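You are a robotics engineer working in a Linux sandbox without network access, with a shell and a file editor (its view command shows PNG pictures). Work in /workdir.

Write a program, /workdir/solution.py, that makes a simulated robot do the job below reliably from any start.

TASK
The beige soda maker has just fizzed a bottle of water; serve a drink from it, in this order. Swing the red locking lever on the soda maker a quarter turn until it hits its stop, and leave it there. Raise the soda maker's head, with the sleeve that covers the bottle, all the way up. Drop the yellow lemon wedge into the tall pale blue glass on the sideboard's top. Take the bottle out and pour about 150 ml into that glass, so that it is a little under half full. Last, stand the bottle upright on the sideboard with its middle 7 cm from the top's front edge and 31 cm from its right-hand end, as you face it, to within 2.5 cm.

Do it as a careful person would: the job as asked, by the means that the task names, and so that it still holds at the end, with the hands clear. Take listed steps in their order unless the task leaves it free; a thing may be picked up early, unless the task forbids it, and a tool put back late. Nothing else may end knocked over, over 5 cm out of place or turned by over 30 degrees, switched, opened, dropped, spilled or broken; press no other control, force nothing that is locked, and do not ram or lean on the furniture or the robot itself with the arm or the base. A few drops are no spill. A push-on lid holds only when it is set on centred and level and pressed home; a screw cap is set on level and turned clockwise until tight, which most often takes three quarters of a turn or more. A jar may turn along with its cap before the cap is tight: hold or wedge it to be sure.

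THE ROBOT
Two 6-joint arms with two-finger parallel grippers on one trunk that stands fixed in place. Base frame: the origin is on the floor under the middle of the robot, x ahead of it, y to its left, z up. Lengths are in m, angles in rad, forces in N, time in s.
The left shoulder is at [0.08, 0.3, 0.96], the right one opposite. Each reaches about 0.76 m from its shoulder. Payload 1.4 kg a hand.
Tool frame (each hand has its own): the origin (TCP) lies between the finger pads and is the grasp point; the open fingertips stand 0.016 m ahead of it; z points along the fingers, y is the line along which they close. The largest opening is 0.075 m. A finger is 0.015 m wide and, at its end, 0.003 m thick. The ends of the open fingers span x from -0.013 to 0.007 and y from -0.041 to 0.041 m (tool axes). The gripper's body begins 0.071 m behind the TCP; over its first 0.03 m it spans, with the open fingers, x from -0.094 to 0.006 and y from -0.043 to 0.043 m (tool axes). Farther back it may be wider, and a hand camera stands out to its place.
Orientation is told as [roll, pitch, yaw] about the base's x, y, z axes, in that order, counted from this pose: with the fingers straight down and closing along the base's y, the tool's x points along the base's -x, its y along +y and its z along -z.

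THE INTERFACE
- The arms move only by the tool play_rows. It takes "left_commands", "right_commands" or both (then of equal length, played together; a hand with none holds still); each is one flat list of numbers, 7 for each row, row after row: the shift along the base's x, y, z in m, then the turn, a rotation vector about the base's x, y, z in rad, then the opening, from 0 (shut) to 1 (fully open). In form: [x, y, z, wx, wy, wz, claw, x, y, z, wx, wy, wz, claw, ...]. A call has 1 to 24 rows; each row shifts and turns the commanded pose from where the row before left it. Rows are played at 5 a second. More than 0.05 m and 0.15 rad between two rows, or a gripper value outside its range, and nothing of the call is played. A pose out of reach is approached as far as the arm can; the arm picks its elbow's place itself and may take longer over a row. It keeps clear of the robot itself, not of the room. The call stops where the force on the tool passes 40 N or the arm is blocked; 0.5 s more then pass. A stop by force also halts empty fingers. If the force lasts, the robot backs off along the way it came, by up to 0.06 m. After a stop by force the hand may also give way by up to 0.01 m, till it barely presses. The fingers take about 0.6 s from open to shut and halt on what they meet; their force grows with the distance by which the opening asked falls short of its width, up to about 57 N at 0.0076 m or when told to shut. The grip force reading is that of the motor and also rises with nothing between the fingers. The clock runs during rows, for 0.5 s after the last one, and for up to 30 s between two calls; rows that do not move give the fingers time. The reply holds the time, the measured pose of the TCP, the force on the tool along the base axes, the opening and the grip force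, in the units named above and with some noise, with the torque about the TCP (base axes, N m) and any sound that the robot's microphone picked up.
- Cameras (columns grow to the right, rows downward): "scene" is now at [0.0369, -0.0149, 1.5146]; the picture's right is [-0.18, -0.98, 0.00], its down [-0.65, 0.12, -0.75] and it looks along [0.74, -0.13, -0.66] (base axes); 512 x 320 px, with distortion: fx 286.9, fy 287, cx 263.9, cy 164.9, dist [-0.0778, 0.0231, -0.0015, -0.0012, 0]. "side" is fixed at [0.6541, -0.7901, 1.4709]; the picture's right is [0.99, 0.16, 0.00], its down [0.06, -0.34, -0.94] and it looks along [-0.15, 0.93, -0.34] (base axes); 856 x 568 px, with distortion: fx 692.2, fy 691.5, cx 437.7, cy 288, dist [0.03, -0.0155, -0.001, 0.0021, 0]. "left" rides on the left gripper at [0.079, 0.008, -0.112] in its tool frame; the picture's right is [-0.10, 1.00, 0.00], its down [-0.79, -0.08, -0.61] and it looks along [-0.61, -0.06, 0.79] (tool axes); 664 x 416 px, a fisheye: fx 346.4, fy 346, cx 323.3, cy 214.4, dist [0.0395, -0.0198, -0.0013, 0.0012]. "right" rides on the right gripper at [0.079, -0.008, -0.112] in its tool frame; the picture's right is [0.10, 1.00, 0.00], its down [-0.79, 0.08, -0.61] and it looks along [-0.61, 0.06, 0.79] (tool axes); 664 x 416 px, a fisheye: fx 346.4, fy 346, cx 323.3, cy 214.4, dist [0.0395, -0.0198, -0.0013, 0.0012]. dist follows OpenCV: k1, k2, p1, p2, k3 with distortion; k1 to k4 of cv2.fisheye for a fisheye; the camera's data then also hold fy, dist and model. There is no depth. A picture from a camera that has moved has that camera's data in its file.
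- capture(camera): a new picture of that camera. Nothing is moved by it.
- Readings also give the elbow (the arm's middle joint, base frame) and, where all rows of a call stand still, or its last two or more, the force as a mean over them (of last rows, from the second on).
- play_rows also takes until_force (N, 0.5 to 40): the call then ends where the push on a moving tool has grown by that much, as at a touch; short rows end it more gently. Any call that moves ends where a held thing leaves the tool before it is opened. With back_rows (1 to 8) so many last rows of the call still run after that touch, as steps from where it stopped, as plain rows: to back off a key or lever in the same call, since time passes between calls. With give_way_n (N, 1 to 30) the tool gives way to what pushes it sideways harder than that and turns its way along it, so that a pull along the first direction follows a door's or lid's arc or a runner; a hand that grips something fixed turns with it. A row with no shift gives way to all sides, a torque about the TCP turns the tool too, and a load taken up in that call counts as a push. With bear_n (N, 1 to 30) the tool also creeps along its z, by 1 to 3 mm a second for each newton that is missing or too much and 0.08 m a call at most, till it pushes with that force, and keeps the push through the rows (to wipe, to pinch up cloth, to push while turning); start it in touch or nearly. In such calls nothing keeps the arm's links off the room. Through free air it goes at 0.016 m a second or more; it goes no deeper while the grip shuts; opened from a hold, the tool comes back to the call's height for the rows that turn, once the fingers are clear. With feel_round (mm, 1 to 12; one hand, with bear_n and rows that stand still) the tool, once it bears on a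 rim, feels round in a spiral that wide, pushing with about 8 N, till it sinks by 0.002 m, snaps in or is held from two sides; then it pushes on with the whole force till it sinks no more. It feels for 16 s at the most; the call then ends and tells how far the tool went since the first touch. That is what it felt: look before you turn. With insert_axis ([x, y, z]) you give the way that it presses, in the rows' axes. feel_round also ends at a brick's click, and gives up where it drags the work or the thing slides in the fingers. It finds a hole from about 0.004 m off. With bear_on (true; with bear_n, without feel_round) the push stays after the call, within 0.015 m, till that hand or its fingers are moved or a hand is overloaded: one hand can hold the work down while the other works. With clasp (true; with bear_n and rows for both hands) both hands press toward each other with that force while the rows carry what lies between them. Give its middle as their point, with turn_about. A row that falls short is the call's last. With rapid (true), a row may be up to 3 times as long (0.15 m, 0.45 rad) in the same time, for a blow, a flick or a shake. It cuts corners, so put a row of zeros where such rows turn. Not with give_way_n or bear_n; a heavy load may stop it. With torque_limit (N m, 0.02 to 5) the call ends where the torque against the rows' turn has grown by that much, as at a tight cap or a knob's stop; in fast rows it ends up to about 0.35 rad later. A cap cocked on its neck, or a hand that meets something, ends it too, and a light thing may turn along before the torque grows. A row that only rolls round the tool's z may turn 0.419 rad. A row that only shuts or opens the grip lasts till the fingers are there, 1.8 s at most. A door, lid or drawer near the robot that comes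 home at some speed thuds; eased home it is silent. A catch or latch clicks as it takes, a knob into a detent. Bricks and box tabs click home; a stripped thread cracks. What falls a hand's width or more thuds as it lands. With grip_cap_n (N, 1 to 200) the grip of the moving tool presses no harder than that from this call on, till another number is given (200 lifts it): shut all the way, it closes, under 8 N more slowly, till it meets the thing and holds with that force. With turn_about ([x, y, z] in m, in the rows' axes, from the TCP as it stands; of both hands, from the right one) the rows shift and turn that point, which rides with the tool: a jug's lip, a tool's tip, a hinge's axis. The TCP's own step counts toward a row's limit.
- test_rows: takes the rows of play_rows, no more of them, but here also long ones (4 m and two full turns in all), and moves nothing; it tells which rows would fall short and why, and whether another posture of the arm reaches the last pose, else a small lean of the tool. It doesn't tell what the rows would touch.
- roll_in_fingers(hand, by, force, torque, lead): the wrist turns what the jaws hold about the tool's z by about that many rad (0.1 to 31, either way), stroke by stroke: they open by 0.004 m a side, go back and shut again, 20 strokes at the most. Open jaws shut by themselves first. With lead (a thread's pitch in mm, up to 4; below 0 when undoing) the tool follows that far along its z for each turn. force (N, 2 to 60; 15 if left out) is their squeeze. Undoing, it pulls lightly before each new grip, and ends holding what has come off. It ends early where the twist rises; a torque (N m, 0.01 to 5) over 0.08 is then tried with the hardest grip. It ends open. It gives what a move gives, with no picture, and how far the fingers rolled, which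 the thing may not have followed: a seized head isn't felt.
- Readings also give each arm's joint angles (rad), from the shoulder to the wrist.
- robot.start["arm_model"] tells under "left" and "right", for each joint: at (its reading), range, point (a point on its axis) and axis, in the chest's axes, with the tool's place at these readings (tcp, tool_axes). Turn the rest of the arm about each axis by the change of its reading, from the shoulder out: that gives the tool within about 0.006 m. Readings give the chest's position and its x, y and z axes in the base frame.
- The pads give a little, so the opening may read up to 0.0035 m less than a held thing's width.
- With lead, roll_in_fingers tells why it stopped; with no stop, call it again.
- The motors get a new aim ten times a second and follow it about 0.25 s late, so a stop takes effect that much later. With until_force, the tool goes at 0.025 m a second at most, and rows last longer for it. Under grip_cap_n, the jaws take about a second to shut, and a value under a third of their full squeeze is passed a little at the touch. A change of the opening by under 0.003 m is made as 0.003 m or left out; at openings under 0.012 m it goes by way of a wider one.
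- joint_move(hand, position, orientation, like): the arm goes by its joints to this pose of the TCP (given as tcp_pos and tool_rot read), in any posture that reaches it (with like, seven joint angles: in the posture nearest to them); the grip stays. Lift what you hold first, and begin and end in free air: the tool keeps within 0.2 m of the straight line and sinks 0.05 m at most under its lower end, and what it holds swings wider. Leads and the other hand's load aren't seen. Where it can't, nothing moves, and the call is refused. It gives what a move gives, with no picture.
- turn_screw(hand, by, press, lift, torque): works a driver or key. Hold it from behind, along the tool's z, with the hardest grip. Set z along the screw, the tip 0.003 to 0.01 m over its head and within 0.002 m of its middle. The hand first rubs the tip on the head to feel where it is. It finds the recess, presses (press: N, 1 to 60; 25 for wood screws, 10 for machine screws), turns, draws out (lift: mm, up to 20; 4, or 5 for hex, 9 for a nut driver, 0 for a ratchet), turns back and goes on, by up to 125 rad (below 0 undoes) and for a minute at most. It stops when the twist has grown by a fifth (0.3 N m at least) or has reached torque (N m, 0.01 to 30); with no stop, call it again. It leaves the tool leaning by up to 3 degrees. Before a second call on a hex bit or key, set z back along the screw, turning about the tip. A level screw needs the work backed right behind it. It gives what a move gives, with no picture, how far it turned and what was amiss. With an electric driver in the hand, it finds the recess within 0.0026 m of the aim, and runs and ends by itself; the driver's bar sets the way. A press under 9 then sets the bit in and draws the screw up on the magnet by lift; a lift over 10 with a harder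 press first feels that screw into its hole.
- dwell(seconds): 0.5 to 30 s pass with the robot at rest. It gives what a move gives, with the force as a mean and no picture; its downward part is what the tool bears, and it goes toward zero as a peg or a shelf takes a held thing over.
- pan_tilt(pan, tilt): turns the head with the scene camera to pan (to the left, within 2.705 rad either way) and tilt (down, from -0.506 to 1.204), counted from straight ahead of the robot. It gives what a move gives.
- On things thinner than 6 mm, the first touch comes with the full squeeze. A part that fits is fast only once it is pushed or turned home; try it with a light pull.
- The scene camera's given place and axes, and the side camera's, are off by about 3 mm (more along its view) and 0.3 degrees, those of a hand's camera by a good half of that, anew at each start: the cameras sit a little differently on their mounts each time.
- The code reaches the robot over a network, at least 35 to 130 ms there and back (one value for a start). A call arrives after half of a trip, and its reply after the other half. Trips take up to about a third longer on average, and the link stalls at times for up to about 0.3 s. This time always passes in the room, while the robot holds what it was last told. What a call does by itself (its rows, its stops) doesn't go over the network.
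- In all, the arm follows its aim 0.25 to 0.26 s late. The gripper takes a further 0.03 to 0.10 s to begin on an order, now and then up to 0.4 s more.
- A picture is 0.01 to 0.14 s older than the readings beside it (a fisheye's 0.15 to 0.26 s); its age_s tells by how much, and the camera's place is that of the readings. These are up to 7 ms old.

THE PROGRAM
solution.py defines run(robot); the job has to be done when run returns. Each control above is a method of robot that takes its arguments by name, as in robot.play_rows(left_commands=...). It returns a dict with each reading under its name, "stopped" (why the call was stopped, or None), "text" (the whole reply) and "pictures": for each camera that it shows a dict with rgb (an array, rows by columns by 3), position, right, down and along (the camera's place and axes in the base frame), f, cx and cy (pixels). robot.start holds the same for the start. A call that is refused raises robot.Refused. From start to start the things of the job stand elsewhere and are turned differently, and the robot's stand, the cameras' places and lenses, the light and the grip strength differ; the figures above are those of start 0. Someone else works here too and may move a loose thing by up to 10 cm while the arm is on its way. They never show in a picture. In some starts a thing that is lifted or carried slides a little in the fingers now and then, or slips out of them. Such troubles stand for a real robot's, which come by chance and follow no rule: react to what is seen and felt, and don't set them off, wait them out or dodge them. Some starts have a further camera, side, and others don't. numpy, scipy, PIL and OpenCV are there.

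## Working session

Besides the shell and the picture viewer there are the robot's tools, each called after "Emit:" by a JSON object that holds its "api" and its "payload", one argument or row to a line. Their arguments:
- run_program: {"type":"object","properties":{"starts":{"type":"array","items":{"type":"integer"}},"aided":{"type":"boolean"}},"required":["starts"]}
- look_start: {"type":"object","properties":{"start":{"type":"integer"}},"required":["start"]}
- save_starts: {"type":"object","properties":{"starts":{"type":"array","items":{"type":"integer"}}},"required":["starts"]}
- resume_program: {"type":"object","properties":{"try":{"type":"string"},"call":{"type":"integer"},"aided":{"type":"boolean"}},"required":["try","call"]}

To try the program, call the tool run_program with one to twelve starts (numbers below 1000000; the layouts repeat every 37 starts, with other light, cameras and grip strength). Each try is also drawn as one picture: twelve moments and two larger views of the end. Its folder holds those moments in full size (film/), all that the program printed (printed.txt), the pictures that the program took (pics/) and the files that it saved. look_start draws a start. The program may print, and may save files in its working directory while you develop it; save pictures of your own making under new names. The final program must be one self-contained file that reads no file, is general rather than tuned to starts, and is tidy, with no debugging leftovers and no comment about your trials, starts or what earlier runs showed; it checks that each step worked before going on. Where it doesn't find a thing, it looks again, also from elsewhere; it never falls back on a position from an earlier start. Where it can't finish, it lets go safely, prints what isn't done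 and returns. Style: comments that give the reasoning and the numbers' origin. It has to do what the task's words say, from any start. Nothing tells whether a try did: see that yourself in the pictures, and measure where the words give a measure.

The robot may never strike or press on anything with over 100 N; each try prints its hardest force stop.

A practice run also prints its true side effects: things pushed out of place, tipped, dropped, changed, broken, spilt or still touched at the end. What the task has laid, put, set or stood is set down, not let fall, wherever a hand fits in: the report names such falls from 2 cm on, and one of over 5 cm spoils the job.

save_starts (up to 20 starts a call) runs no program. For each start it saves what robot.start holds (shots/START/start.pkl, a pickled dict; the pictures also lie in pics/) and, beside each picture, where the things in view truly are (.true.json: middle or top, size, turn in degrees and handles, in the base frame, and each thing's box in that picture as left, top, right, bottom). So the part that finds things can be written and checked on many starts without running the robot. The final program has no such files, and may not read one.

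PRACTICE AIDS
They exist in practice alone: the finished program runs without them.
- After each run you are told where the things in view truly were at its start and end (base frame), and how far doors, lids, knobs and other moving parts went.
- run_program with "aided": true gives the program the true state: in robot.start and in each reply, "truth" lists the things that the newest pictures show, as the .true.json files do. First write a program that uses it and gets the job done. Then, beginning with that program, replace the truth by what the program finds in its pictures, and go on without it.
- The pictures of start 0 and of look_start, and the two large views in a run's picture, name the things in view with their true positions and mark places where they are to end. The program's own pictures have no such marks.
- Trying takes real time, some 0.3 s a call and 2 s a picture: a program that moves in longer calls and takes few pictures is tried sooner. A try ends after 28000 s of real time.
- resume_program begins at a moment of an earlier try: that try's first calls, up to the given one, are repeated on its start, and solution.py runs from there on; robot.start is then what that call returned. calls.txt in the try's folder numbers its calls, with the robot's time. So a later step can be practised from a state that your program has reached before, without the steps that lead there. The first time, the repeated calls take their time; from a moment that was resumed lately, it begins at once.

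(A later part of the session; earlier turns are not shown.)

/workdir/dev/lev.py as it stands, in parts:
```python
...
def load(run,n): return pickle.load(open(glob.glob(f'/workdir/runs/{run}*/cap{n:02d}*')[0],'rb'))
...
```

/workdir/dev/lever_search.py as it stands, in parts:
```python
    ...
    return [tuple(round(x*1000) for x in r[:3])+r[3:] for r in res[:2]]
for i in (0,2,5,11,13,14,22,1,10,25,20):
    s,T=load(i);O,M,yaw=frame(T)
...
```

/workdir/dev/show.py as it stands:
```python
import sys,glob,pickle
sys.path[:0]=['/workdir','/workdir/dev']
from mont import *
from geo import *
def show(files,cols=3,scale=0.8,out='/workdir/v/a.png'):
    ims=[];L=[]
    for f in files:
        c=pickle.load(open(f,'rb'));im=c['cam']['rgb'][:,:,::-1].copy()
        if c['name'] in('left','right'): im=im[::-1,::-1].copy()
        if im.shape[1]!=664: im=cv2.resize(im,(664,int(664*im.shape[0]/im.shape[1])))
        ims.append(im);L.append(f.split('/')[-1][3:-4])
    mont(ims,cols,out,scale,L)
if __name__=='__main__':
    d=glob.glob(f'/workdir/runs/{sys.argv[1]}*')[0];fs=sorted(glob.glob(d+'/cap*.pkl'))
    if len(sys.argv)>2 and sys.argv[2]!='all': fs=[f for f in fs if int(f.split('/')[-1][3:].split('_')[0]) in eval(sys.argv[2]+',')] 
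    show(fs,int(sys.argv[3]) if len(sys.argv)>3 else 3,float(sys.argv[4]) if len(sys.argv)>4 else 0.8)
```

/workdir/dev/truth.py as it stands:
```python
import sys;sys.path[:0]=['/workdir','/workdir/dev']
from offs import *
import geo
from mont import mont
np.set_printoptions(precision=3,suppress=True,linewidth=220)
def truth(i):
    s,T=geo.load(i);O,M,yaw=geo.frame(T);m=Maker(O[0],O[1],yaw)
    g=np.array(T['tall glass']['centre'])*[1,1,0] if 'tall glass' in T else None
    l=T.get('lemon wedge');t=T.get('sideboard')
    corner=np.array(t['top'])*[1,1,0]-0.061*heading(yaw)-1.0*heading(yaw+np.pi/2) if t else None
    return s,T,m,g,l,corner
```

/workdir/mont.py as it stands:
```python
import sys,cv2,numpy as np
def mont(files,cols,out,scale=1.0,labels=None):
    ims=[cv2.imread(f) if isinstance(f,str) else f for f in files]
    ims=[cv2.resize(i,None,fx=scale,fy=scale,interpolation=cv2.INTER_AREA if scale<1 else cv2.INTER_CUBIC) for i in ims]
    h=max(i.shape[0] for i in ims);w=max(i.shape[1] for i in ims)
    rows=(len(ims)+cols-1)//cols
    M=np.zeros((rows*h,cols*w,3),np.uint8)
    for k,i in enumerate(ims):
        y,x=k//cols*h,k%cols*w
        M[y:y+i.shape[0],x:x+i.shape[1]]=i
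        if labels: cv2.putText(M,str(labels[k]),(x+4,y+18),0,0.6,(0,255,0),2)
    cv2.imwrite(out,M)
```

```bash
cd /workdir && sed -i 's/for i in (0,2,5,11,13,14,22,1,10,25,20)/for i in (0,2,11,13,19,28,5,1,20)/' dev/lever_search.py && time python3 dev/lever_search.py; for r in 009 010 011 012 013 014_start23 015; do echo == $r; sed -n '/^def run/,$p' runs/${r}*/solution.py | cut -c1-260; done | head -120
```

```text
0 left A [(6, 6, 6, -20, 0, 90, 0.075, -1), (3, 3, 11, 10, 20, -45, 0.075, 1)] | A55 [(12, 12, 17, -10, 10, 90, 0.075, -1)] | B [(13, 13, 21, -10, 0, 0, 0.075, 1), (12, 12, 25, 10, -10, -90, 0, 1)]
0 right A [(8, 8, 8, 19, 20, 45, 0.075, 1), (6, 9, 6, 19, 20, 90, 0.075, -1)] | A55 [(18, 21, 18, 19, 20, 45, 0.075, 1)] | B [(11, 11, 11, 29, 10, 90, 0, 1), (11, 11, 14, 49, 10, -90, 0, 1)]
2 left A [(6, 6, 11, -19, 0, 90, 0.075, -1), (3, 3, 17, 11, 20, -45, 0.075, 1)] | A55 [(16, 16, 16, 1, 20, 90, 0.075, -1)] | B [(15, 18, 15, 21, -10, -90, 0, 1), (13, 13, 17, 21, 0, 0, 0.075, -1)]
2 right A [] | A55 [(14, 16, 14, 11, 20, 45, 0.075, 1)] | B [(8, 8, 9, 51, 20, -90, 0.075, 1), (8, 10, 8, 11, 10, 45, 0.075, 1)]
11 left A [] | A55 [(1, 1, 14, -19, 20, 90, 0.075, -1)] | B [(7, 7, 9, 1, 0, -90, 0.075, 1), (7, 7, 10, 21, 0, -90, 0, 1)]
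13 left A [(1, 1, 9, -5, 20, -45, 0.075, 1)] | A55 [(7, 7, 15, -15, 20, 90, 0.075, -1)] | B [(7, 7, 10, 5, 0, -90, 0.075, 1), (7, 7, 9, -5, 0, -90, 0.075, 1)]
19 left A [(3, 3, 10, 10, 20, -45, 0.075, 1), (3, 3, 9, 20, 10, 0, 0.075, -1)] | A55 [(12, 12, 16, -10, 10, 90, 0.075, -1)] | B [(13, 13, 20, -10, 0, 0, 0.075, 1), (12, 12, 24, 10, -10, -90, 0, 1)]
19 right A [(8, 8, 9, 19, 20, 45, 0.075, 1), (7, 9, 7, 19, 20, 90, 0.075, -1)] | A55 [(19, 21, 19, 19, 20, 45, 0.075, 1)] | B [(11, 11, 13, 29, 10, 90, 0, 1), (11, 11, 16, 49, 10, -90, 0, 1)]
28 left A [(1, 1, 6, -42, 0, 90, 0.075, -1), (1, 1, 23, -12, 20, 90, 0.075, -1)] | A55 [(11, 11, 24, -12, 20, 90, 0.075, -1)] | B [(12, 12, 14, -12, 0, 0, 0.075, 1), (11, 11, 18, 8, -10, -90, 0, 1)]
28 right A [(10, 10, 10, 28, 20, 0, 0.075, 1), (10, 10, 12, 28, 20, 0, 0, 1)] | A55 [(23, 24, 23, 38, 20, -45, 0, 1)] | B [(13, 13, 15, 48, 10, -90, 0.075, 1), (13, 13, 15, 58, 10, -90, 0, 1)]
5 left A [(1, 1, 7, -5, 20, -45, 0.075, 1)] | A55 [(8, 8, 8, -15, 20, 90, 0.075, -1)] | B [(7, 7, 19, -5, 0, -90, 0.075, 1), (7, 7, 13, 5, 0, -90, 0.075, 1)]
5 right A [(14, 14, 14, 55, 0, -90, 0.075, -1), (13, 13, 21, 35, 20, 45, 0.075, -1)] | A55 [(25, 25, 33, 45, 0, -90, 0.075, -1)] | B [(17, 17, 24, 25, 0, 90, 0, 1), (16, 16, 27, 45, 0, -90, 0, 1)]
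1 left A [(14, 14, 23, 34, 0, 90, 0.075, 1), (14, 14, 34, 54, 0, -90, 0.075, -1)] | A55 [(26, 26, 29, 34, 0, 90, 0.075, 1)] | B [(18, 18, 20, 24, -10, 45, 0.075, 1), (18, 18, 40, 34, -10, -90, 0, 1)]
1 right A [(14, 14, 49, 29, 0, 90, 0.075, 1), (14, 14, 49, 29, 0, 90, 0, 1)] | A55 [(26, 26, 49, 29, 0, 90, 0, 1)] | B [(18, 18, 46, 29, -10, 45, 0.075, 1), (18, 18, 27, 29, -10, 90, 0, 1)]
20 right A [(14, 14, 49, 28, 0, 90, 0.075, -1), (14, 14, 49, 28, 0, 90, 0, 1)] | A55 [(26, 26, 49, 28, 0, 90, 0.075, -1)] | B [(19, 19, 46, 38, -10, -45, 0.075, 1), (18, 18, 84, 28, -10, 45, 0.075, 1)]
== 009
def run(robot):
    setup(robot);a=arms['right']
    R=aim(maker.yaw+deg(15),0,deg(90))
    sign=-np.sign(R[2,1]);tipv=R@[-0.003,sign*0.0375,0.016]
    tip=maker.place([-0.056,0,TAB_UNDERSIDE-0.008])
    state(a,'under');p=tip-tipv+0.008*UP
    for F in (8,9,10,11,12,13,14,16):
        way=[pushing(a,(p,R),f*UP,tipv) for f in (2,4,6,F-1,F,F-1,6,4,2,1)]
        ok=a.follow(way,0.085,lead=True);cap('scene',f'F{F}');state(a,f'F{F}');rec.say('   pitch',np.degrees(np.arcsin(a.pose()[1][2,2])),rec.T['soda bottle'])
        if not ok or rec.T['soda maker head']['now']<0.11: break
    fix(a,'top');cap('side')
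== 010
def run(robot):
    setup(robot);a=arms['right']
    R=aim(maker.yaw+deg(15),0,deg(90))
    sign=-np.sign(R[2,1]);tipv=R@[-0.003,sign*0.0375,0.016]
    tip=maker.place([-0.056,0,TAB_UNDERSIDE-0.008])
    state(a,'under');p=tip-tipv+0.008*UP
    def st(tag): cap('scene',tag);state(a,tag);rec.say('   pitch',np.degrees(np.arcsin(a.pose()[1][2,2])),rec.T['soda bottle'])
    for F in (12,16,20,25):
        way=[pushing(a,(p,R),f*UP,tipv) for f in (2,4,6,10,F,F+4)]
        ok=a.follow(way,0.08,until_force=F);st(f'F{F}')
        if rec.T['soda maker head']['now']<0.13: break
        a.follow([(p,R)],0.05,1)
    try:
        for k in range(3):
            a.play([[0.0]*6]*15,bear_n=16,insert_axis=[0,0,1],bear_on=True);st(f'bear{k}')
    except robot.Refused as e: rec.say('refused',e)
    cap('side');cap('right')
== 011
def run(robot):
    setup(robot);a=arms['right'];l=arms['left']
    R=aim(maker.yaw+deg(15),0,deg(90))
    sign=-np.sign(R[2,1]);tipv=R@[-0.003,sign*0.0375,0.016]
    tip=maker.place([-0.056,0,TAB_UNDERSIDE-0.008]);p=tip-tipv+0.008*UP
    a.follow([(p-0.004*UP,R)],0.05,1,lead=True)
    def st(tag): cap('scene',tag);state(a,tag);state(l,tag);rec.say('   pitch',np.degrees(np.arcsin(a.pose()[1][2,2])),rec.T['soda bottle'])
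    spot=maker.place([-0.045,0.036,BASE_TOP]);RL=aim(maker.yaw+deg(-45),deg(-45),0);tl=RL@[0.003,0,0.016]
    l.set_gap(0.0)
    l.travel((spot-tl-0.10*RL[:,2],RL),world());fix(l,'l1')
    l.follow([(spot-tl-0.03*RL[:,2]+0.01*UP,RL)],0.06,2);fix(l,'l2')
    l.follow([(spot-tl+0.006*UP,RL)],0.04,1);l.trim();st('lnear');cap('side')
    l.follow([pushing(l,(spot-tl,RL),-3*UP,tl)],0.04,2);st('ltouch');cap('left')
    for F in (18,21,24,27,30,33):
        fs=np.r_[np.linspace(0,F,10)[1:],F,F,F,np.linspace(F,0,10)[1:]]
        ok=both(l,a,[pushing(l,(spot-tl,RL),-(3+f*0.6)*UP,tl) for f in fs],[pushing(a,(p,R),f*UP,tipv) for f in fs]);st(f'F{F}')
        if not ok or rec.T['soda maker head']['now']<0.133: break
    cap('side');cap('right')
== 012
def run(robot):
    setup(robot);a=arms['right']
    def st(tag): cap('scene',tag);state(a,tag)
    p,R=a.pose();a.follow([(p-0.012*UP,R),(p-0.012*UP-0.09*R[:,2],R)],0.06,1,lead=True)
    R=aim(maker.yaw+deg(45),0,deg(90));tip=maker.place([0.021,-0.029,1.140])-R@[0,0,0.016]
    a.travel((tip-0.07*R[:,2],R),world());fix(a,'pre')
    a.follow([(tip-0.035*R[:,2],R)],0.05,1);a.trim();fix(a,'pre2')
    a.follow([(tip,R)],0.03,1,lead=True);a.trim();st('in');cap('right');cap('side')
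    for F in (8,14,20,26,32,40,200):
        a.opening=0.0;a.play([[0.0]*6]*8,grip_cap_n=F);st(f'F{F}')
        if rec.T['soda maker head']['now']<0.13: break
    cap('side');cap('right')
== 013
def run(robot):
    setup(robot);a=arms['right']
    def st(tag): cap('scene',tag);state(a,tag)
    a.opening=1.0;a.play([[0.0]*6]*3,grip_cap_n=200);st('open')
    p,R=a.pose();a.follow([(p-0.09*R[:,2],R)],0.06,1);st('out')
    R=aim(maker.yaw+deg(15),0,deg(90))
    sign=-np.sign(R[2,1]);tipv=R@[-0.003,sign*0.0375,0.016]
    tip=maker.place([-0.056,0,TAB_UNDERSIDE-0.008+maker.lift])
    a.travel((tip-tipv-0.06*R[:,2],R),world());fix(a,'tab')
    a.follow([(tip-tipv,R)],0.05,1);a.trim();state(a,'under');p=tip-tipv+0.008*UP;h0=rec.T['soda maker head']['now']
    for F in (4,6,8,10,12,14,16,18):
        way=[pushing(a,(p,R),f*UP,tipv) for f in (2,F-1,F,F-1,2,1)]
        ok=a.follow(way,0.12,lead=True);st(f'F{F}')
        if not ok or rec.T['soda maker head']['now']<h0-0.03: break
== 014_start23
def run(robot):
    global rec
    rec=Rec(robot);rd=dict(robot.start);arms={s:Arm(rec,rd,s) for s in SIDE};rng=np.random.default_rng(1);out=[]
    for s,a in arms.items():
        p,R=a.read();a.follow([(p+0.15*UP,R),(np.array([0.3,0.3*SIDE[s],1.1]),aim(0,-0.3))],0.2)
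    for s,a in arms.items():
        yaw=deg(95)*SIDE[s]
        a.travel((mount(s)+0.4*heading(yaw)+0.2*UP,aim(yaw,0)),[post([3,3],0.1,0,1)],0.25)
        for r,z,pitch,roll in ((0.72,0.2,0,90),(0.62,0.2,0,90),(0.58,0.12,0,0),(0.48,0.0,-70,0)):
            base=mount(s)+r*heading(yaw)+z*UP;R0=aim(yaw,deg(pitch),deg(roll));p,R=base,R0
            for k in range(12):
                q0=a.joints();t0=a.told
                if k:
                    step=rng.choice([0.004,0.01,0.03]);p=p+0.3*(base-p)+step*rng.normal(size=3)*0.6;R=turn(rng.normal(size=3)*step*2)@R
                    if joints_for(s,[(p,R)])[1][0]<0.006: p=p-0.02*heading(yaw)
                ok=a.follow([(p,R)],0.05 if k else 0.15,rest=int(k%2))
                out.append(dict(s=s,ok=ok,q0=q0,q=a.joints(),qr=np.delete(a.value('joint angles'),2),told=a.told,t0=t0,read=a.read(),F=a.value('force'),T=a.value('ft_torque'),grp=r,rest=k%2))
    pickle.dump(out,open('fric.pkl','wb'))
== 015
def run(robot):
    setup(robot);a=arms['right']
    R=aim(maker.yaw+deg(15),0,deg(90))
    sign=-np.sign(R[2,1]);a.push_at=np.array([-0.003,sign*0.0375,0.008]);tipv=R@[-0.003,sign*0.0375,0.016]
    P=lambda h:(maker.place([-0.056,0,TAB_UNDERSIDE+h])-tipv,R)
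    a.follow([P(maker.lift-0.008)],0.05,1);state(a,'under');a.trim();state(a,'trim');fix_head(a,'h0')
    for h,F in ((0.10,14.2),(0.125,14.2),(0.135,14.2),(0.135,15.5),(0.135,17)):
        rows=a.rows_through([P(maker.lift)],0.2,14.2*UP)+a.rows_through([P(h)],0.06,F*UP)+[STILL]*2+a.rows_through([P(h-0.012)],0.2,0*UP)
        rec.say(len(rows));a.play(rows+[STILL]);st(a,f'h{h}_{F}');fix_head(a,'h');rec.say(rec.T['soda bottle']['centre'])
    p,_=a.pose()
    a.follow([(P(0.12)[0]-0.04*R[:,2],R)],0.05);state(a,'back');a.follow([(P(0.12)[0]-0.10*R[:,2],R)],0.08,2);state(a,'back2');fix_head(a,'out')
    rec.dwell(seconds=5);st(a,'end');cap('side')
real	0m16.376s
user	0m16.357s
sys	0m0.084s
```

```bash
cd /workdir && for r in 012 013 015 016 017 020; do echo == $r; cut -c1-250 runs/${r}*/log.txt | grep -v "pitch" | head -34; done; sed -n '/^def run/,$p' runs/020*/solution.py | cut -c1-260
```

```text
== 012
[0 70s] restored
[4 76s] fix pre 0.63 828 shift [ 12.8   2.7 -16.6] twist [-2.4  1.7  0.3] +- [0.3 0.5 0.3 0.9 1.2 2.1]
[8 80s] fix pre2 0.62 834 shift [ 13.    0.5 -17.3] twist [-2.6  1.7  0. ] +- [0.3 0.4 0.2 0.8 1.  1.8]
[11 84s] in right at [ 0.0109 -0.0402  1.1401] err [1.2 0.1 0.1] [-0.1 -0.2 -0.3] F [-6.2, -2.5, -0.1] T [0.02, -0.07, 0.0] gap 0.075 0.0 | lever 90.0 piv [0.71, -0.033, 1.16] head 0.135
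[15 88s] F8 right at [ 0.0111 -0.0399  1.1436] err [1.4 0.5 3.6] [ 0.1 -0.6 -0.3] F [-0.4, 0.7, 1.7] T [-0.2, 0.14, 0.1] gap 0.0589 10.4 | lever 90.0 piv [0.71, -0.033, 1.16] head 0.135
[17 90s] F14 right at [ 0.0111 -0.0399  1.1436] err [1.4 0.5 3.6] [ 0.1 -0.6 -0.3] F [0.7, -0.1, 1.6] T [-0.25, 0.18, 0.06] gap 0.0589 9.8 | lever 90.0 piv [0.71, -0.033, 1.16] head 0.135
[19 93s] F20 right at [ 0.011  -0.0398  1.1436] err [1.3 0.6 3.6] [ 0.1 -0.6 -0.3] F [1.4, 0.3, 2.0] T [-0.37, 0.24, 0.08] gap 0.0586 16.8 | lever 90.0 piv [0.71, -0.033, 1.16] head 0.135
[21 95s] F26 right at [ 0.0108 -0.0416  1.1518] err [ 1.2 -1.3 11.8] [ 0.7 -2.1 -0.5] F [-10.7, -3.9, -1.3] T [0.19, -0.11, -0.01] gap 0.0414 23.0 | lever 90.0 piv [0.71, -0.033, 1.16] head 0.117
== 013
[0 95s] restored
[3 97s] open right at [ 0.0105 -0.0407  1.153 ] err [ 0.8 -0.4 13. ] [ 0.6 -2.2 -0.5] F [1.1, 0.4, 1.6] T [-0.03, -0.02, -0.01] gap 0.075 0.2 | lever 90.0 piv [0.71, -0.033, 1.16] head 0.117
[5 100s] out right at [-0.0498 -0.1009  1.1312] err [  3.7   3.2 -18.7] [-0.7  1.4 -0.5] F [5.6, 0.7, -0.8] T [0.03, 0.05, 0.0] gap 0.075 0.0 | lever 90.0 piv [0.71, -0.033, 1.16] head 0.1203
[7 104s] fix tab 0.65 832 shift [ 11.3   1.5 -15.8] twist [-4.8  3.3 -0.1] +- [0.5 0.7 0.4 0.8 1.7 2.2]
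[10 108s] under right at [-0.0728 -0.0003  1.1702] err [-0.6  1.  -0. ] [ 0.1  0.1 -0.1] F [-4.5, -2.4, -1.7] T [0.04, -0.04, -0.03] gap 0.075 0.1 | lever 90.0 piv [0.71, -0.033, 1.16] head 0.1203
[12 110s] F4 right at [-0.0715 -0.0008  1.1796] err [  2.6   1.6 -10.3] [-0.6  1.1  0.2] F [-2.0, -1.4, -1.2] T [-0.03, 0.12, -0.04] gap 0.075 0.0 | lever 90.0 piv [0.71, -0.033, 1.16] head 0.1202
[14 111s] F6 right at [-0.0717 -0.      1.1805] err [ 2.4  2.4 -9.4] [-0.8  1.2  0.3] F [-5.2, -2.9, -3.6] T [0.07, -0.08, -0.03] gap 0.075 0.1 | lever 90.0 piv [0.71, -0.033, 1.16] head 0.1202
[16 113s] F8 right at [-0.0715 -0.      1.1804] err [ 2.6  2.4 -9.5] [-0.8  1.3  0.2] F [-3.3, -2.0, -1.5] T [-0.02, 0.02, -0.03] gap 0.075 0.1 | lever 90.0 piv [0.71, -0.033, 1.16] head 0.1203
[18 116s] F10 right at [-0.0714  0.0001  1.1807] err [ 2.7  2.5 -9.2] [-0.9  1.6  0.3] F [0.8, 0.5, 2.5] T [-0.05, 0.12, -0.04] gap 0.075 0.1 | lever 90.0 piv [0.71, -0.033, 1.16] head 0.1203
[20 119s] F12 right at [-0.0714 -0.0001  1.1806] err [ 2.7  2.3 -9.3] [-0.8  1.5  0.2] F [-0.5, -0.4, 0.8] T [-0.02, 0.15, -0.04] gap 0.075 0.0 | lever 90.0 piv [0.71, -0.033, 1.16] head 0.1202
[22 123s] F14 right at [-0.072  -0.0004  1.1809] err [ 2.1  2.  -9. ] [-0.5  1.3  0.3] F [-3.2, -2.0, -0.4] T [-0.03, 0.08, -0.01] gap 0.075 0.1 | lever 90.0 piv [0.71, -0.033, 1.16] head 0.1196
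[24 127s] F16 right at [-0.0746 -0.0007  1.1901] err [-0.5  1.6  0.2] [0.2 0.1 0.1] F [0.5, -0.4, -0.1] T [0.0, 0.01, -0.01] gap 0.075 0.0 | lever 90.0 piv [0.71, -0.033, 1.16] head 0.1074
[26 132s] F18 right at [-0.0738 -0.0016  1.1929] err [0.3 0.7 3. ] [ 0.7 -0.2  0. ] F [-1.7, -1.0, 1.5] T [0.06, 0.01, -0.01] gap 0.075 0.0 | lever 90.0 piv [0.71, -0.033, 1.16] head 0.0768
== 015
[0 132s w0] restored
[2 133s w6] under right at [-0.0705 -0.0001  1.2081] err [ 1.7  1.2 -2.3] [ 0.1  0.3 -0.1] lead [ 3. -0.  7.] F [-2.0, 1.1, -2.6] gap 0.075 0.1 | lever 90.0 head 0.0768
[4 135s w10] trim right at [-0.0715 -0.0002  1.2101] err [ 0.7  1.  -0.3] [-0.3 -0.1 -0. ] lead [-0. -2. 11.] F [4.8, 2.6, 1.5] gap 0.075 0.1 | lever 90.0 head 0.0768
[5 135s w14] fixhead h0 0.68 lift 0.0575 true 0.0582
[5 135s w14] 17
[6 141s w31]    !! ['heard: click']
[7 141s w33] h0.1_14.2 right at [-0.0795 -0.0039  1.263 ] err [-7.1 -3.  14.8] [ 1.1 -1.4 -0. ] lead [-0. -2. 11.] F [-0.1, -1.1, 1.1] gap 0.075 0.0 | lever 90.0 head 0.0
[8 141s w37] fixhead h 0.61 lift 0.1362 true 0.135
[8 141s w37] [0.652, 0.018, 0.989]
[8 141s w37] 15
[10 147s w54] h0.125_14.2 right at [-0.0745 -0.0033  1.2799] err [-2.1 -2.1  6.7] [ 0.3 -0.3  0.1] lead [-0. -2. 11.] F [-4.9, -2.9, -4.9] gap 0.075 0.1 | lever 90.0 head 0.0
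[11 147s w58] fixhead h 0.68 lift 0.1344 true 0.135
[11 147s w58] [0.649, 0.015, 0.989]
[11 147s w58] 13
[13 152s w72] h0.135_14.2 right at [-0.0724 -0.003   1.2857] err [-0.1 -1.8  2.5] [-0.   0.1  0. ] lead [-0. -2. 11.] F [4.7, 3.0, 4.0] gap 0.075 0.0 | lever 90.0 head 0.0
[14 152s w75] fixhead h 0.66 lift 0.1351 true 0.135
[14 152s w75] [0.646, 0.009, 0.989]
[14 152s w75] 14
[16 157s w92] h0.135_15.5 right at [-0.0736 -0.0038  1.2917] err [-1.2 -2.6  8.5] [ 0.4 -0.8  0.3] lead [-0. -2. 11.] F [4.1, 1.6, 3.3] gap 0.075 0.0 | lever 90.0 head 0.0001
[17 157s w96] fixhead h 0.63 lift 0.1332 true 0.1349
[17 157s w96] [0.644, 0.001, 0.989]
[17 157s w96] 12
[19 162s w129] h0.135_17 right at [-0.074  -0.0047  1.2913] err [-1.6 -3.5  8.1] [ 0.4 -0.6 -0. ] lead [-0. -2. 11.] F [2.8, 2.0, 4.3] gap 0.075 0.1 | lever 90.0 head 0.0002
[20 162s w132] fixhead h 0.62 lift 0.1328 true 0.1348
[20 162s w132] [0.641, -0.005, 0.989]
[21 166s w149] back right at [-0.1104 -0.0135  1.2812] err [ 0.5 -1.9  1. ] [-0.3 -0.1 -0.3] lead [-0. -2. 11.] F [2.3, 2.0, 0.6] gap 0.075 0.0 | lever 90.0 head 0.0002
[22 167s w160] back2 right at [-0.1688 -0.0267  1.281 ] err [-0.   0.5  0.8] [-0.4 -0.1  0.1] lead [-0. -2. 11.] F [3.3, 1.1, 2.7] gap 0.075 0.0 | lever 90.0 head 0.0002
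[23 167s w163] fixhead out 0.71 lift 0.1331 true 0.1348
[25 175s w199] end right at [-0.1725 -0.0085  1.2807] err [-0.   0.5  0.8] [-0.4 -0.1  0.1] lead [-0. -2. 11.] F [3.3, 1.1, 2.7] gap 0.075 0.0 | lever 90.0 head 0.0002
== 016
[0 175s w0] restored
[2 175s w5] fixhead r0 0.42 lift 0.0611 true 0.1348
[3 181s w30] {'name': 'lemon wedge', 'centre': [0.568, 0.121, 0.867], 'size': [0.044, 0.014, 0.014], 'yaw': -161.0, 'tilt': 0, 'foot_top_z': [0.86, 0.874]}
[3 181s w30] spare [0.075  0.0438]
[5 186s w60] hover left at [-0.0451  0.1418  0.9648] err [ 0.8 -0.5  0.8] [ 0.1 -0.3  0.1] lead [ 2. -0.  0.] F [-0.4, 0.2, 0.0] gap 0.06 0.0 | lever 90.0 head 0.0002
[6 186s w63] fix hover 0.57 414 shift [-11.4  -6.3  15.6] twist [-0.7 -5.7  0.2] +- [0.6 1.2 2.1 3.6 5.7 3.8]
[8 189s w78] low left at [-0.0458  0.1412  0.9145] err [ 0.2 -1.2  0.5] [-0.1  0.1  0.3] lead [ 2. -0.  0.] F [-5.2, 1.5, -0.1] gap 0.06 0.3 | lever 90.0 head 0.0002
[9 189s w81] fix low 0.52 294 shift [-11.4  -6.3  15.6] twist [-0.7 -5.7  0.2] +- [0.6 1.9 1.8 4.4 5.2 6.2]
[10 191s w93] down left at [-0.0444  0.1409  0.8803] err [ 1.6 -1.2 14.3] [ 0.2 -0.5  0. ] lead [ 2. -0.  0.] F [3.3, -4.1, 8.4] gap 0.06 0.0 | lever 90.0 head 0.0002
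[11 191s w97] fix down 0.57 229 shift [-11.4  -8.6  10.3] twist [-1.3 -6.2  0.1] +- [0.7 2.7 1.5 4.2 4.6 8.5]
[13 197s w122] shut left at [-0.0397  0.1381  0.8744] err [ 6.8 -0.5 13.7] [-0.1 -2.   0.1] lead [ 2. -0.  0.] F [-2.1, 1.6, 4.7] gap 0.0134 7.5 | lever 90.0 head 0.0002
[15 199s w134] up left at [-0.0446  0.1431  0.916 ] err [ 0.9  1.  -8. ] [0.5 0.6 0. ] lead [ 2. -0.  0.] F [2.1, -0.8, -0.1] gap 0.0134 7.4 | lever 90.0 head 0.0002
[16 199s w136] {'name': 'lemon wedge', 'centre': [0.563, 0.119, 0.906], 'size': [0.044, 0.014, 0.014], 'yaw': -176.0, 'tilt': 3, 'foot_top_z': [0.898, 0.914]}
[16 199s w136] spare [0.0166 0.025 ]
[18 204s w163]    !! ['stopped in row 1 (left hand): the arm was blocked; the commanded pose is now the measured one']
[18 204s w163] over left at [-0.0669 -0.1567  1.0606] err [0. 0. 0.] [0. 0. 0.] lead [0. 0. 0.] F [0.1, 0.0, 0.5] gap 0.0134 7.3 | lever 90.0 head 0.0002
[19 204s w167] fix over 0.4 302 shift [-11.4  -8.6  10.3] twist [-1.3 -6.2  0.1] +- [1.7 1.2 1.1 2.3 6.1 5.4]
[21 204s w173] {'name': 'lemon wedge', 'centre': [0.588, -0.166, 1.115], 'size': [0.044, 0.014, 0.014], 'yaw': 143.0, 'tilt': 55, 'foot_top_z': [1.092, 1.137]}
== 017
[0 203s w0] restored
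[2 203s w3] 0 read [ 0.6295 -0.1683  1.0028] told [ 0.6282 -0.1703  1.0348] q [0.677 1.216 0.391 0.206 1.534 0.047] q told (array([[0.6813, 1.1756, 0.4003, 0.1714, 1.5388, 0.0488]]), array([0.0017])) F [5.3, -4.1, -0.5] lemon [0.602, -0.177, 1.097]
[4 204s w12] dwell read [ 0.6299 -0.1689  1.0189] told [ 0.6282 -0.1703  1.0348] q [0.677 1.201 0.389 0.188 1.534 0.047] q told (array([[0.6813, 1.1756, 0.4003, 0.1714, 1.5388, 0.0488]]), array([0.0017])) F [7.9, -5.3, 0.2] lemon [0.596, -0.171, 1.07
[6 206s w20] dwell read [ 0.6295 -0.1689  1.0157] told [ 0.6282 -0.1703  1.0348] q [0.677 1.199 0.396 0.188 1.534 0.047] q told (array([[0.6813, 1.1756, 0.4003, 0.1714, 1.5388, 0.0488]]), array([0.0017])) F [7.3, -5.3, -0.9] lemon [0.589, -0.165, 1.0
[8 207s w31] dwell read [ 0.6294 -0.1689  1.0153] told [ 0.6282 -0.1703  1.0348] q [0.677 1.199 0.398 0.188 1.534 0.047] q told (array([[0.6813, 1.1756, 0.4003, 0.1714, 1.5388, 0.0488]]), array([0.0017])) F [6.4, -5.2, 0.4] lemon [0.589, -0.165, 1.02
[10 208s w40] back0.005 read [ 0.6221 -0.1623  1.064 ] told [ 0.6227 -0.1652  1.046 ] q [0.677 1.035 0.602 0.065 1.532 0.047] q told (array([[0.6804, 1.0728, 0.5671, 0.0964, 1.5377, 0.0485]]), array([0.0069])) F [-12.4, 11.3, -3.4] lemon [0.578, -0.1
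[12 210s w49] back0.01 read [ 0.6172 -0.1586  1.0487] told [ 0.619  -0.1617  1.0459] q [0.677 0.995 0.707 0.033 1.532 0.047] q told (array([[0.6796, 1.021 , 0.6667, 0.0486, 1.5366, 0.0484]]), array([0.0117])) F [-13.4, 11.3, -4.2] lemon [0.579, -0.15
[14 211s w61] back0.02 read [ 0.611  -0.1531  1.0231] told [ 0.6117 -0.1547  1.0457] q [ 0.675  0.951  0.852 -0.028  1.532  0.047] q told (array([[ 0.6779,  0.9415,  0.8162, -0.0214,  1.5344,  0.048 ]]), array([0.0213])) F [-4.4, 2.9, -3.2] lemon [0.
[16 213s w73] back0.04 read [ 0.596  -0.14    1.0227] told [ 0.597  -0.1407  1.0455] q [ 0.675  0.84   1.054 -0.113  1.531  0.047] q told (array([[ 0.6744,  0.8209,  1.0352, -0.1198,  1.5298,  0.0471]]), array([0.0402])) F [-2.6, 2.7, -2.7] lemon [0.
== 020
[0 213s w0] restored
[2 213s w4] s0 shift [-0.0286 -0.0063  0.0217] spare [0.0419] {'name': 'lemon wedge', 'centre': [0.574, -0.152, 1.039], 'size': [0.044, 0.014, 0.014], 'yaw': 143.0, 'tilt': 46, 'foot_top_z': [1.018, 1.06]}
[4 215s w20] short shift [-0.0362 -0.003   0.024 ] spare [0.0704] {'name': 'lemon wedge', 'centre': [0.569, -0.141, 1.035], 'size': [0.044, 0.014, 0.014], 'yaw': 146.0, 'tilt': 66, 'foot_top_z': [1.012, 1.058]}
[6 218s w40] over shift [-0.0398 -0.0018  0.0233] spare [0.0232] {'name': 'lemon wedge', 'centre': [0.616, -0.179, 1.036], 'size': [0.044, 0.014, 0.014], 'yaw': 147.0, 'tilt': 67, 'foot_top_z': [1.013, 1.059]}
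[8 219s w51] over shift [-0.0411 -0.0009  0.023 ] spare [0.0206] {'name': 'lemon wedge', 'centre': [0.618, -0.179, 1.024], 'size': [0.044, 0.014, 0.014], 'yaw': 146.0, 'tilt': 66, 'foot_top_z': [1.001, 1.047]}
[10 220s w62]    !! ['heard: thud']
[12 220s w65] {'name': 'lemon wedge', 'centre': [0.613, -0.195, 0.884], 'size': [0.044, 0.014, 0.014], 'yaw': 99.0, 'tilt': 64, 'foot_top_z': [0.863, 0.905]}
[16 227s w110] {'name': 'lemon wedge', 'centre': [0.613, -0.195, 0.884], 'size': [0.044, 0.014, 0.014], 'yaw': 99.0, 'tilt': 64, 'foot_top_z': [0.863, 0.905]}
[16 227s w110] spare [0.0843 0.0688]
[19 233s w146] fix b10 0.69 478 shift [ 11.4   0.4 -18.5] twist [-4.3  2.5 -0.3] +- [0.8 0.8 0.7 1.8 2.6 2.6]
[23 237s w172] fix b5 0.7 508 shift [ 13.9  -1.  -19.6] twist [-4.2  2.4 -1. ] +- [0.5 0.6 0.5 1.4 2.  2.5]
[25 240s w190] fix b0 0.66 507 shift [ 14.3  -0.8 -17.8] twist [-4.2  2.4 -1.4] +- [0.2 0.2 0.4 1.3 1.4 2.1]
[25 240s w190] b0 right at [-0.0025  0.0005  1.0956] err [-0.3  0.3  0.4] [0.1 0.3 0. ] lead [-0. -2. 12.] F [-5.4, -3.0, -0.7] gap 0.075 0.1 | lever 90.0 head 0.0002
def run(robot):
    setup(robot);a=arms['left'];r=arms['right'];B=world()
    g=np.array(rec.T['tall glass']['centre']);g[2]=TOP+GLASS_H
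    R=aim(bearing('left',g),deg(14));u=heading(bearing('left',g));tip=np.array([0.005,0,0.009])
    def fixl(t):
        cap('left',t);p,Rr=a.pose();d=np.array(rec.T['lemon wedge']['centre'])-(p+Rr@tip);a.shift=a.shift+d
        rec.say(t,'shift',a.shift,'spare',joints_for('left',[a.read()])[1],rec.T['lemon wedge'])
    fixl('s0')
    a.follow([(g+0.045*UP-0.06*u-R@tip,R)],0.08,1);fixl('short')
    for k in range(2):
        a.follow([(g+0.04*UP-0.005*u-R@tip,R)],0.05,1);fixl('over')
    cap('side');a.set_gap(0.04);cap('left','open');cap('scene');rec.say(rec.T['lemon wedge'])
    a.follow([(g+0.06*UP-0.12*u-R@tip,R)],0.1);a.opening=1
    a.travel((np.array([0.30,0.3,1.08]),aim(0,-0.3)),B,0.2);cap('scene','dropped');cap('side');rec.say(rec.T['lemon wedge'])
    # bottle
    o=np.array(rec.T['soda bottle']['centre']);o[2]=1.094
    R=aim(bearing('right',o),deg(8));z=R[:,2];u=heading(bearing('right',o))
    G=lambda d,h=0:(o-0.004*z-d*u+h*UP,R)
    r.shift=np.zeros(3);r.twist=np.eye(3)
    rec.say('spare',joints_for('right',[G(0),G(0.1)])[1])
    r.travel(G(0.10),B);r.trim();fix(r,'b10');r.follow([G(0.05)],0.06,1);r.trim();fix(r,'b5');r.follow([G(0.0)],0.04,1);r.trim();fix(r,'b0');state(r,'b0');cap('side');cap('scene')
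```

```bash
cd /workdir && ls runs/034*/ | grep cap | tr '\n' ' '; ls runs/020*/ | grep cap | tr '\n' ' '; python3 dev/show.py 034 "2,3,9,14,18,21" 3 0.9; cp v/a.png v/b.png; python3 dev/show.py 020 "2,4,7,9,10,12,13,14,16" 3 0.9
```

```text
cap01_scene_.pkl cap02_right_shut.pkl cap03_right_r72.pkl cap04_right_r79.pkl cap05_right_r83.pkl cap06_right_r86.pkl cap07_right_r88.pkl cap08_right_r89.5.pkl cap09_right_r90.5.pkl cap10_right_h0.pkl cap11_right_h1.pkl cap12_side_h1.pkl cap13_right_h2.pkl cap14_right_b78.pkl cap15_right_b78.pkl cap16_side_b78.pkl cap17_scene_b78.pkl cap18_right_over.pkl cap19_scene_over.pkl cap20_side_over.pkl cap21_right_low.pkl cap22_right_down.pkl cap23_right_open.pkl cap24_right_off.pkl cap25_scene_off.pkl cap26_side_off.pkl cap01_scene_.pkl cap02_left_s0.pkl cap03_left_short.pkl cap04_left_over.pkl cap05_left_over.pkl cap06_side_over.pkl cap07_left_open.pkl cap08_scene_open.pkl cap09_scene_dropped.pkl cap10_side_dropped.pkl cap11_right_b10.pkl cap12_right_b5.pkl cap13_right_b0.pkl cap14_side_b0.pkl cap15_scene_b0.pkl 
```

View /workdir/v/b.png

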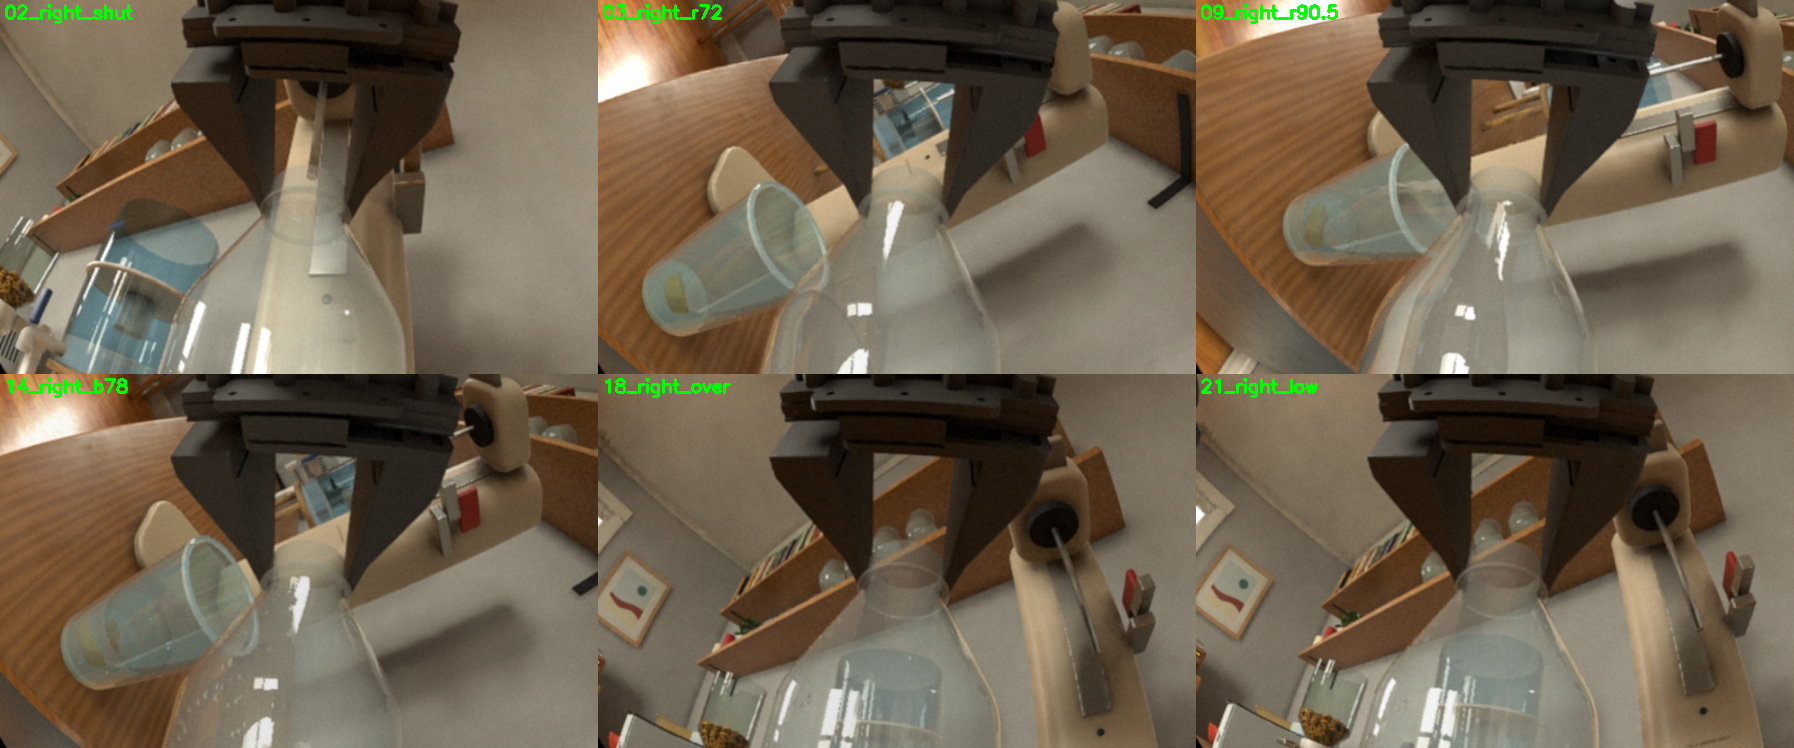

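View /workdir/v/a.png

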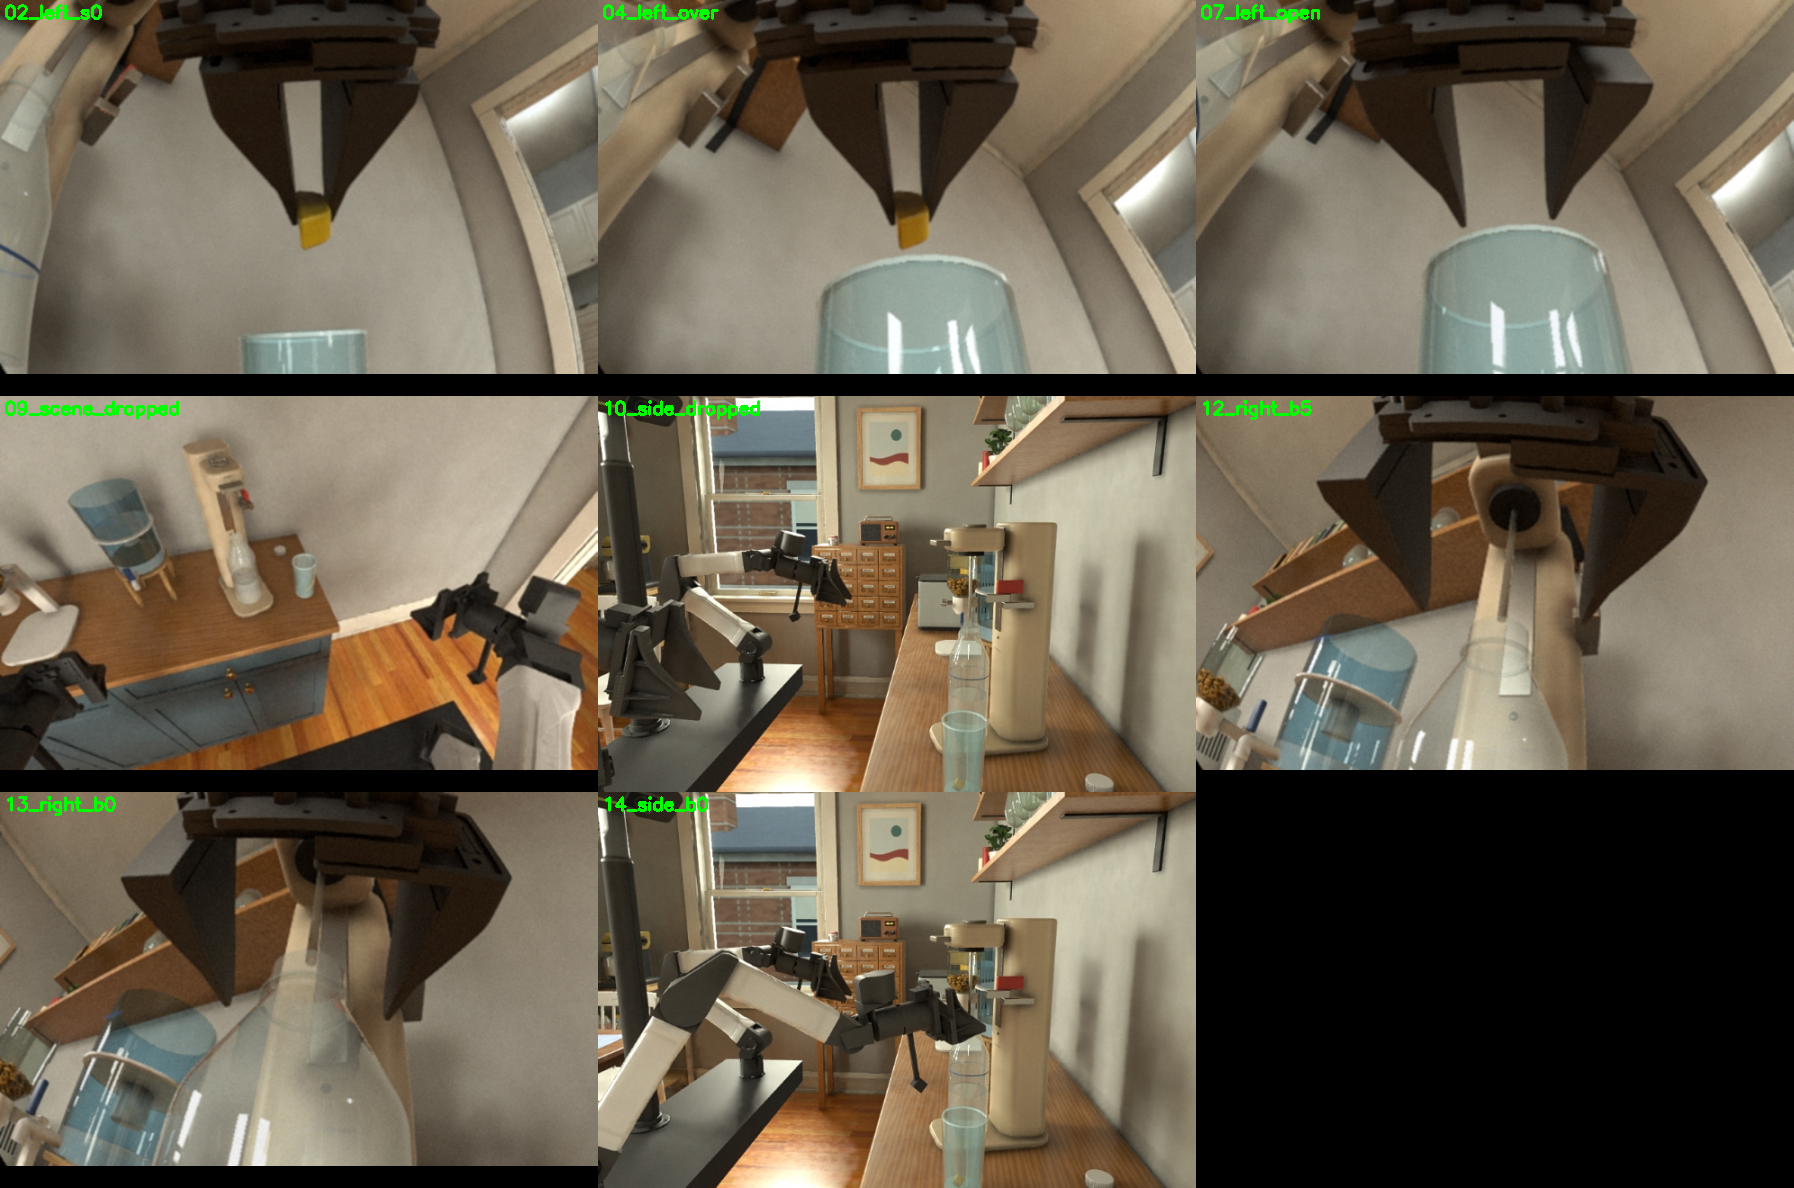

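```bash
cd /workdir && python3 - <<'E'
import sys;sys.path[:0]=['dev','.']
from truth import *
import pickle,glob
ims=[]
for r,ns in(('016',(3,4,5,6,7,8,9)),):
    for f in sorted(glob.glob(f'runs/{r}*/cap*_left_*.pkl')):
        c=pickle.load(open(f,'rb'));ims.append(c['cam']['rgb'][::-1,::-1,::-1].copy());print(f)
c=pickle.load(open(glob.glob('runs/020*/cap09*')[0],'rb'));ims.append(cv2.resize(c['cam']['rgb'][90:190,160:320,::-1],(664,416),interpolation=cv2.INTER_CUBIC))
mont(ims,3,'v/a.png',0.9)
E
```

```text
runs/016_start23/cap03_left_hover.pkl
runs/016_start23/cap05_left_low.pkl
runs/016_start23/cap06_left_down.pkl
runs/016_start23/cap08_left_shut.pkl
runs/016_start23/cap09_left_up.pkl
runs/016_start23/cap10_left_over.pkl
```

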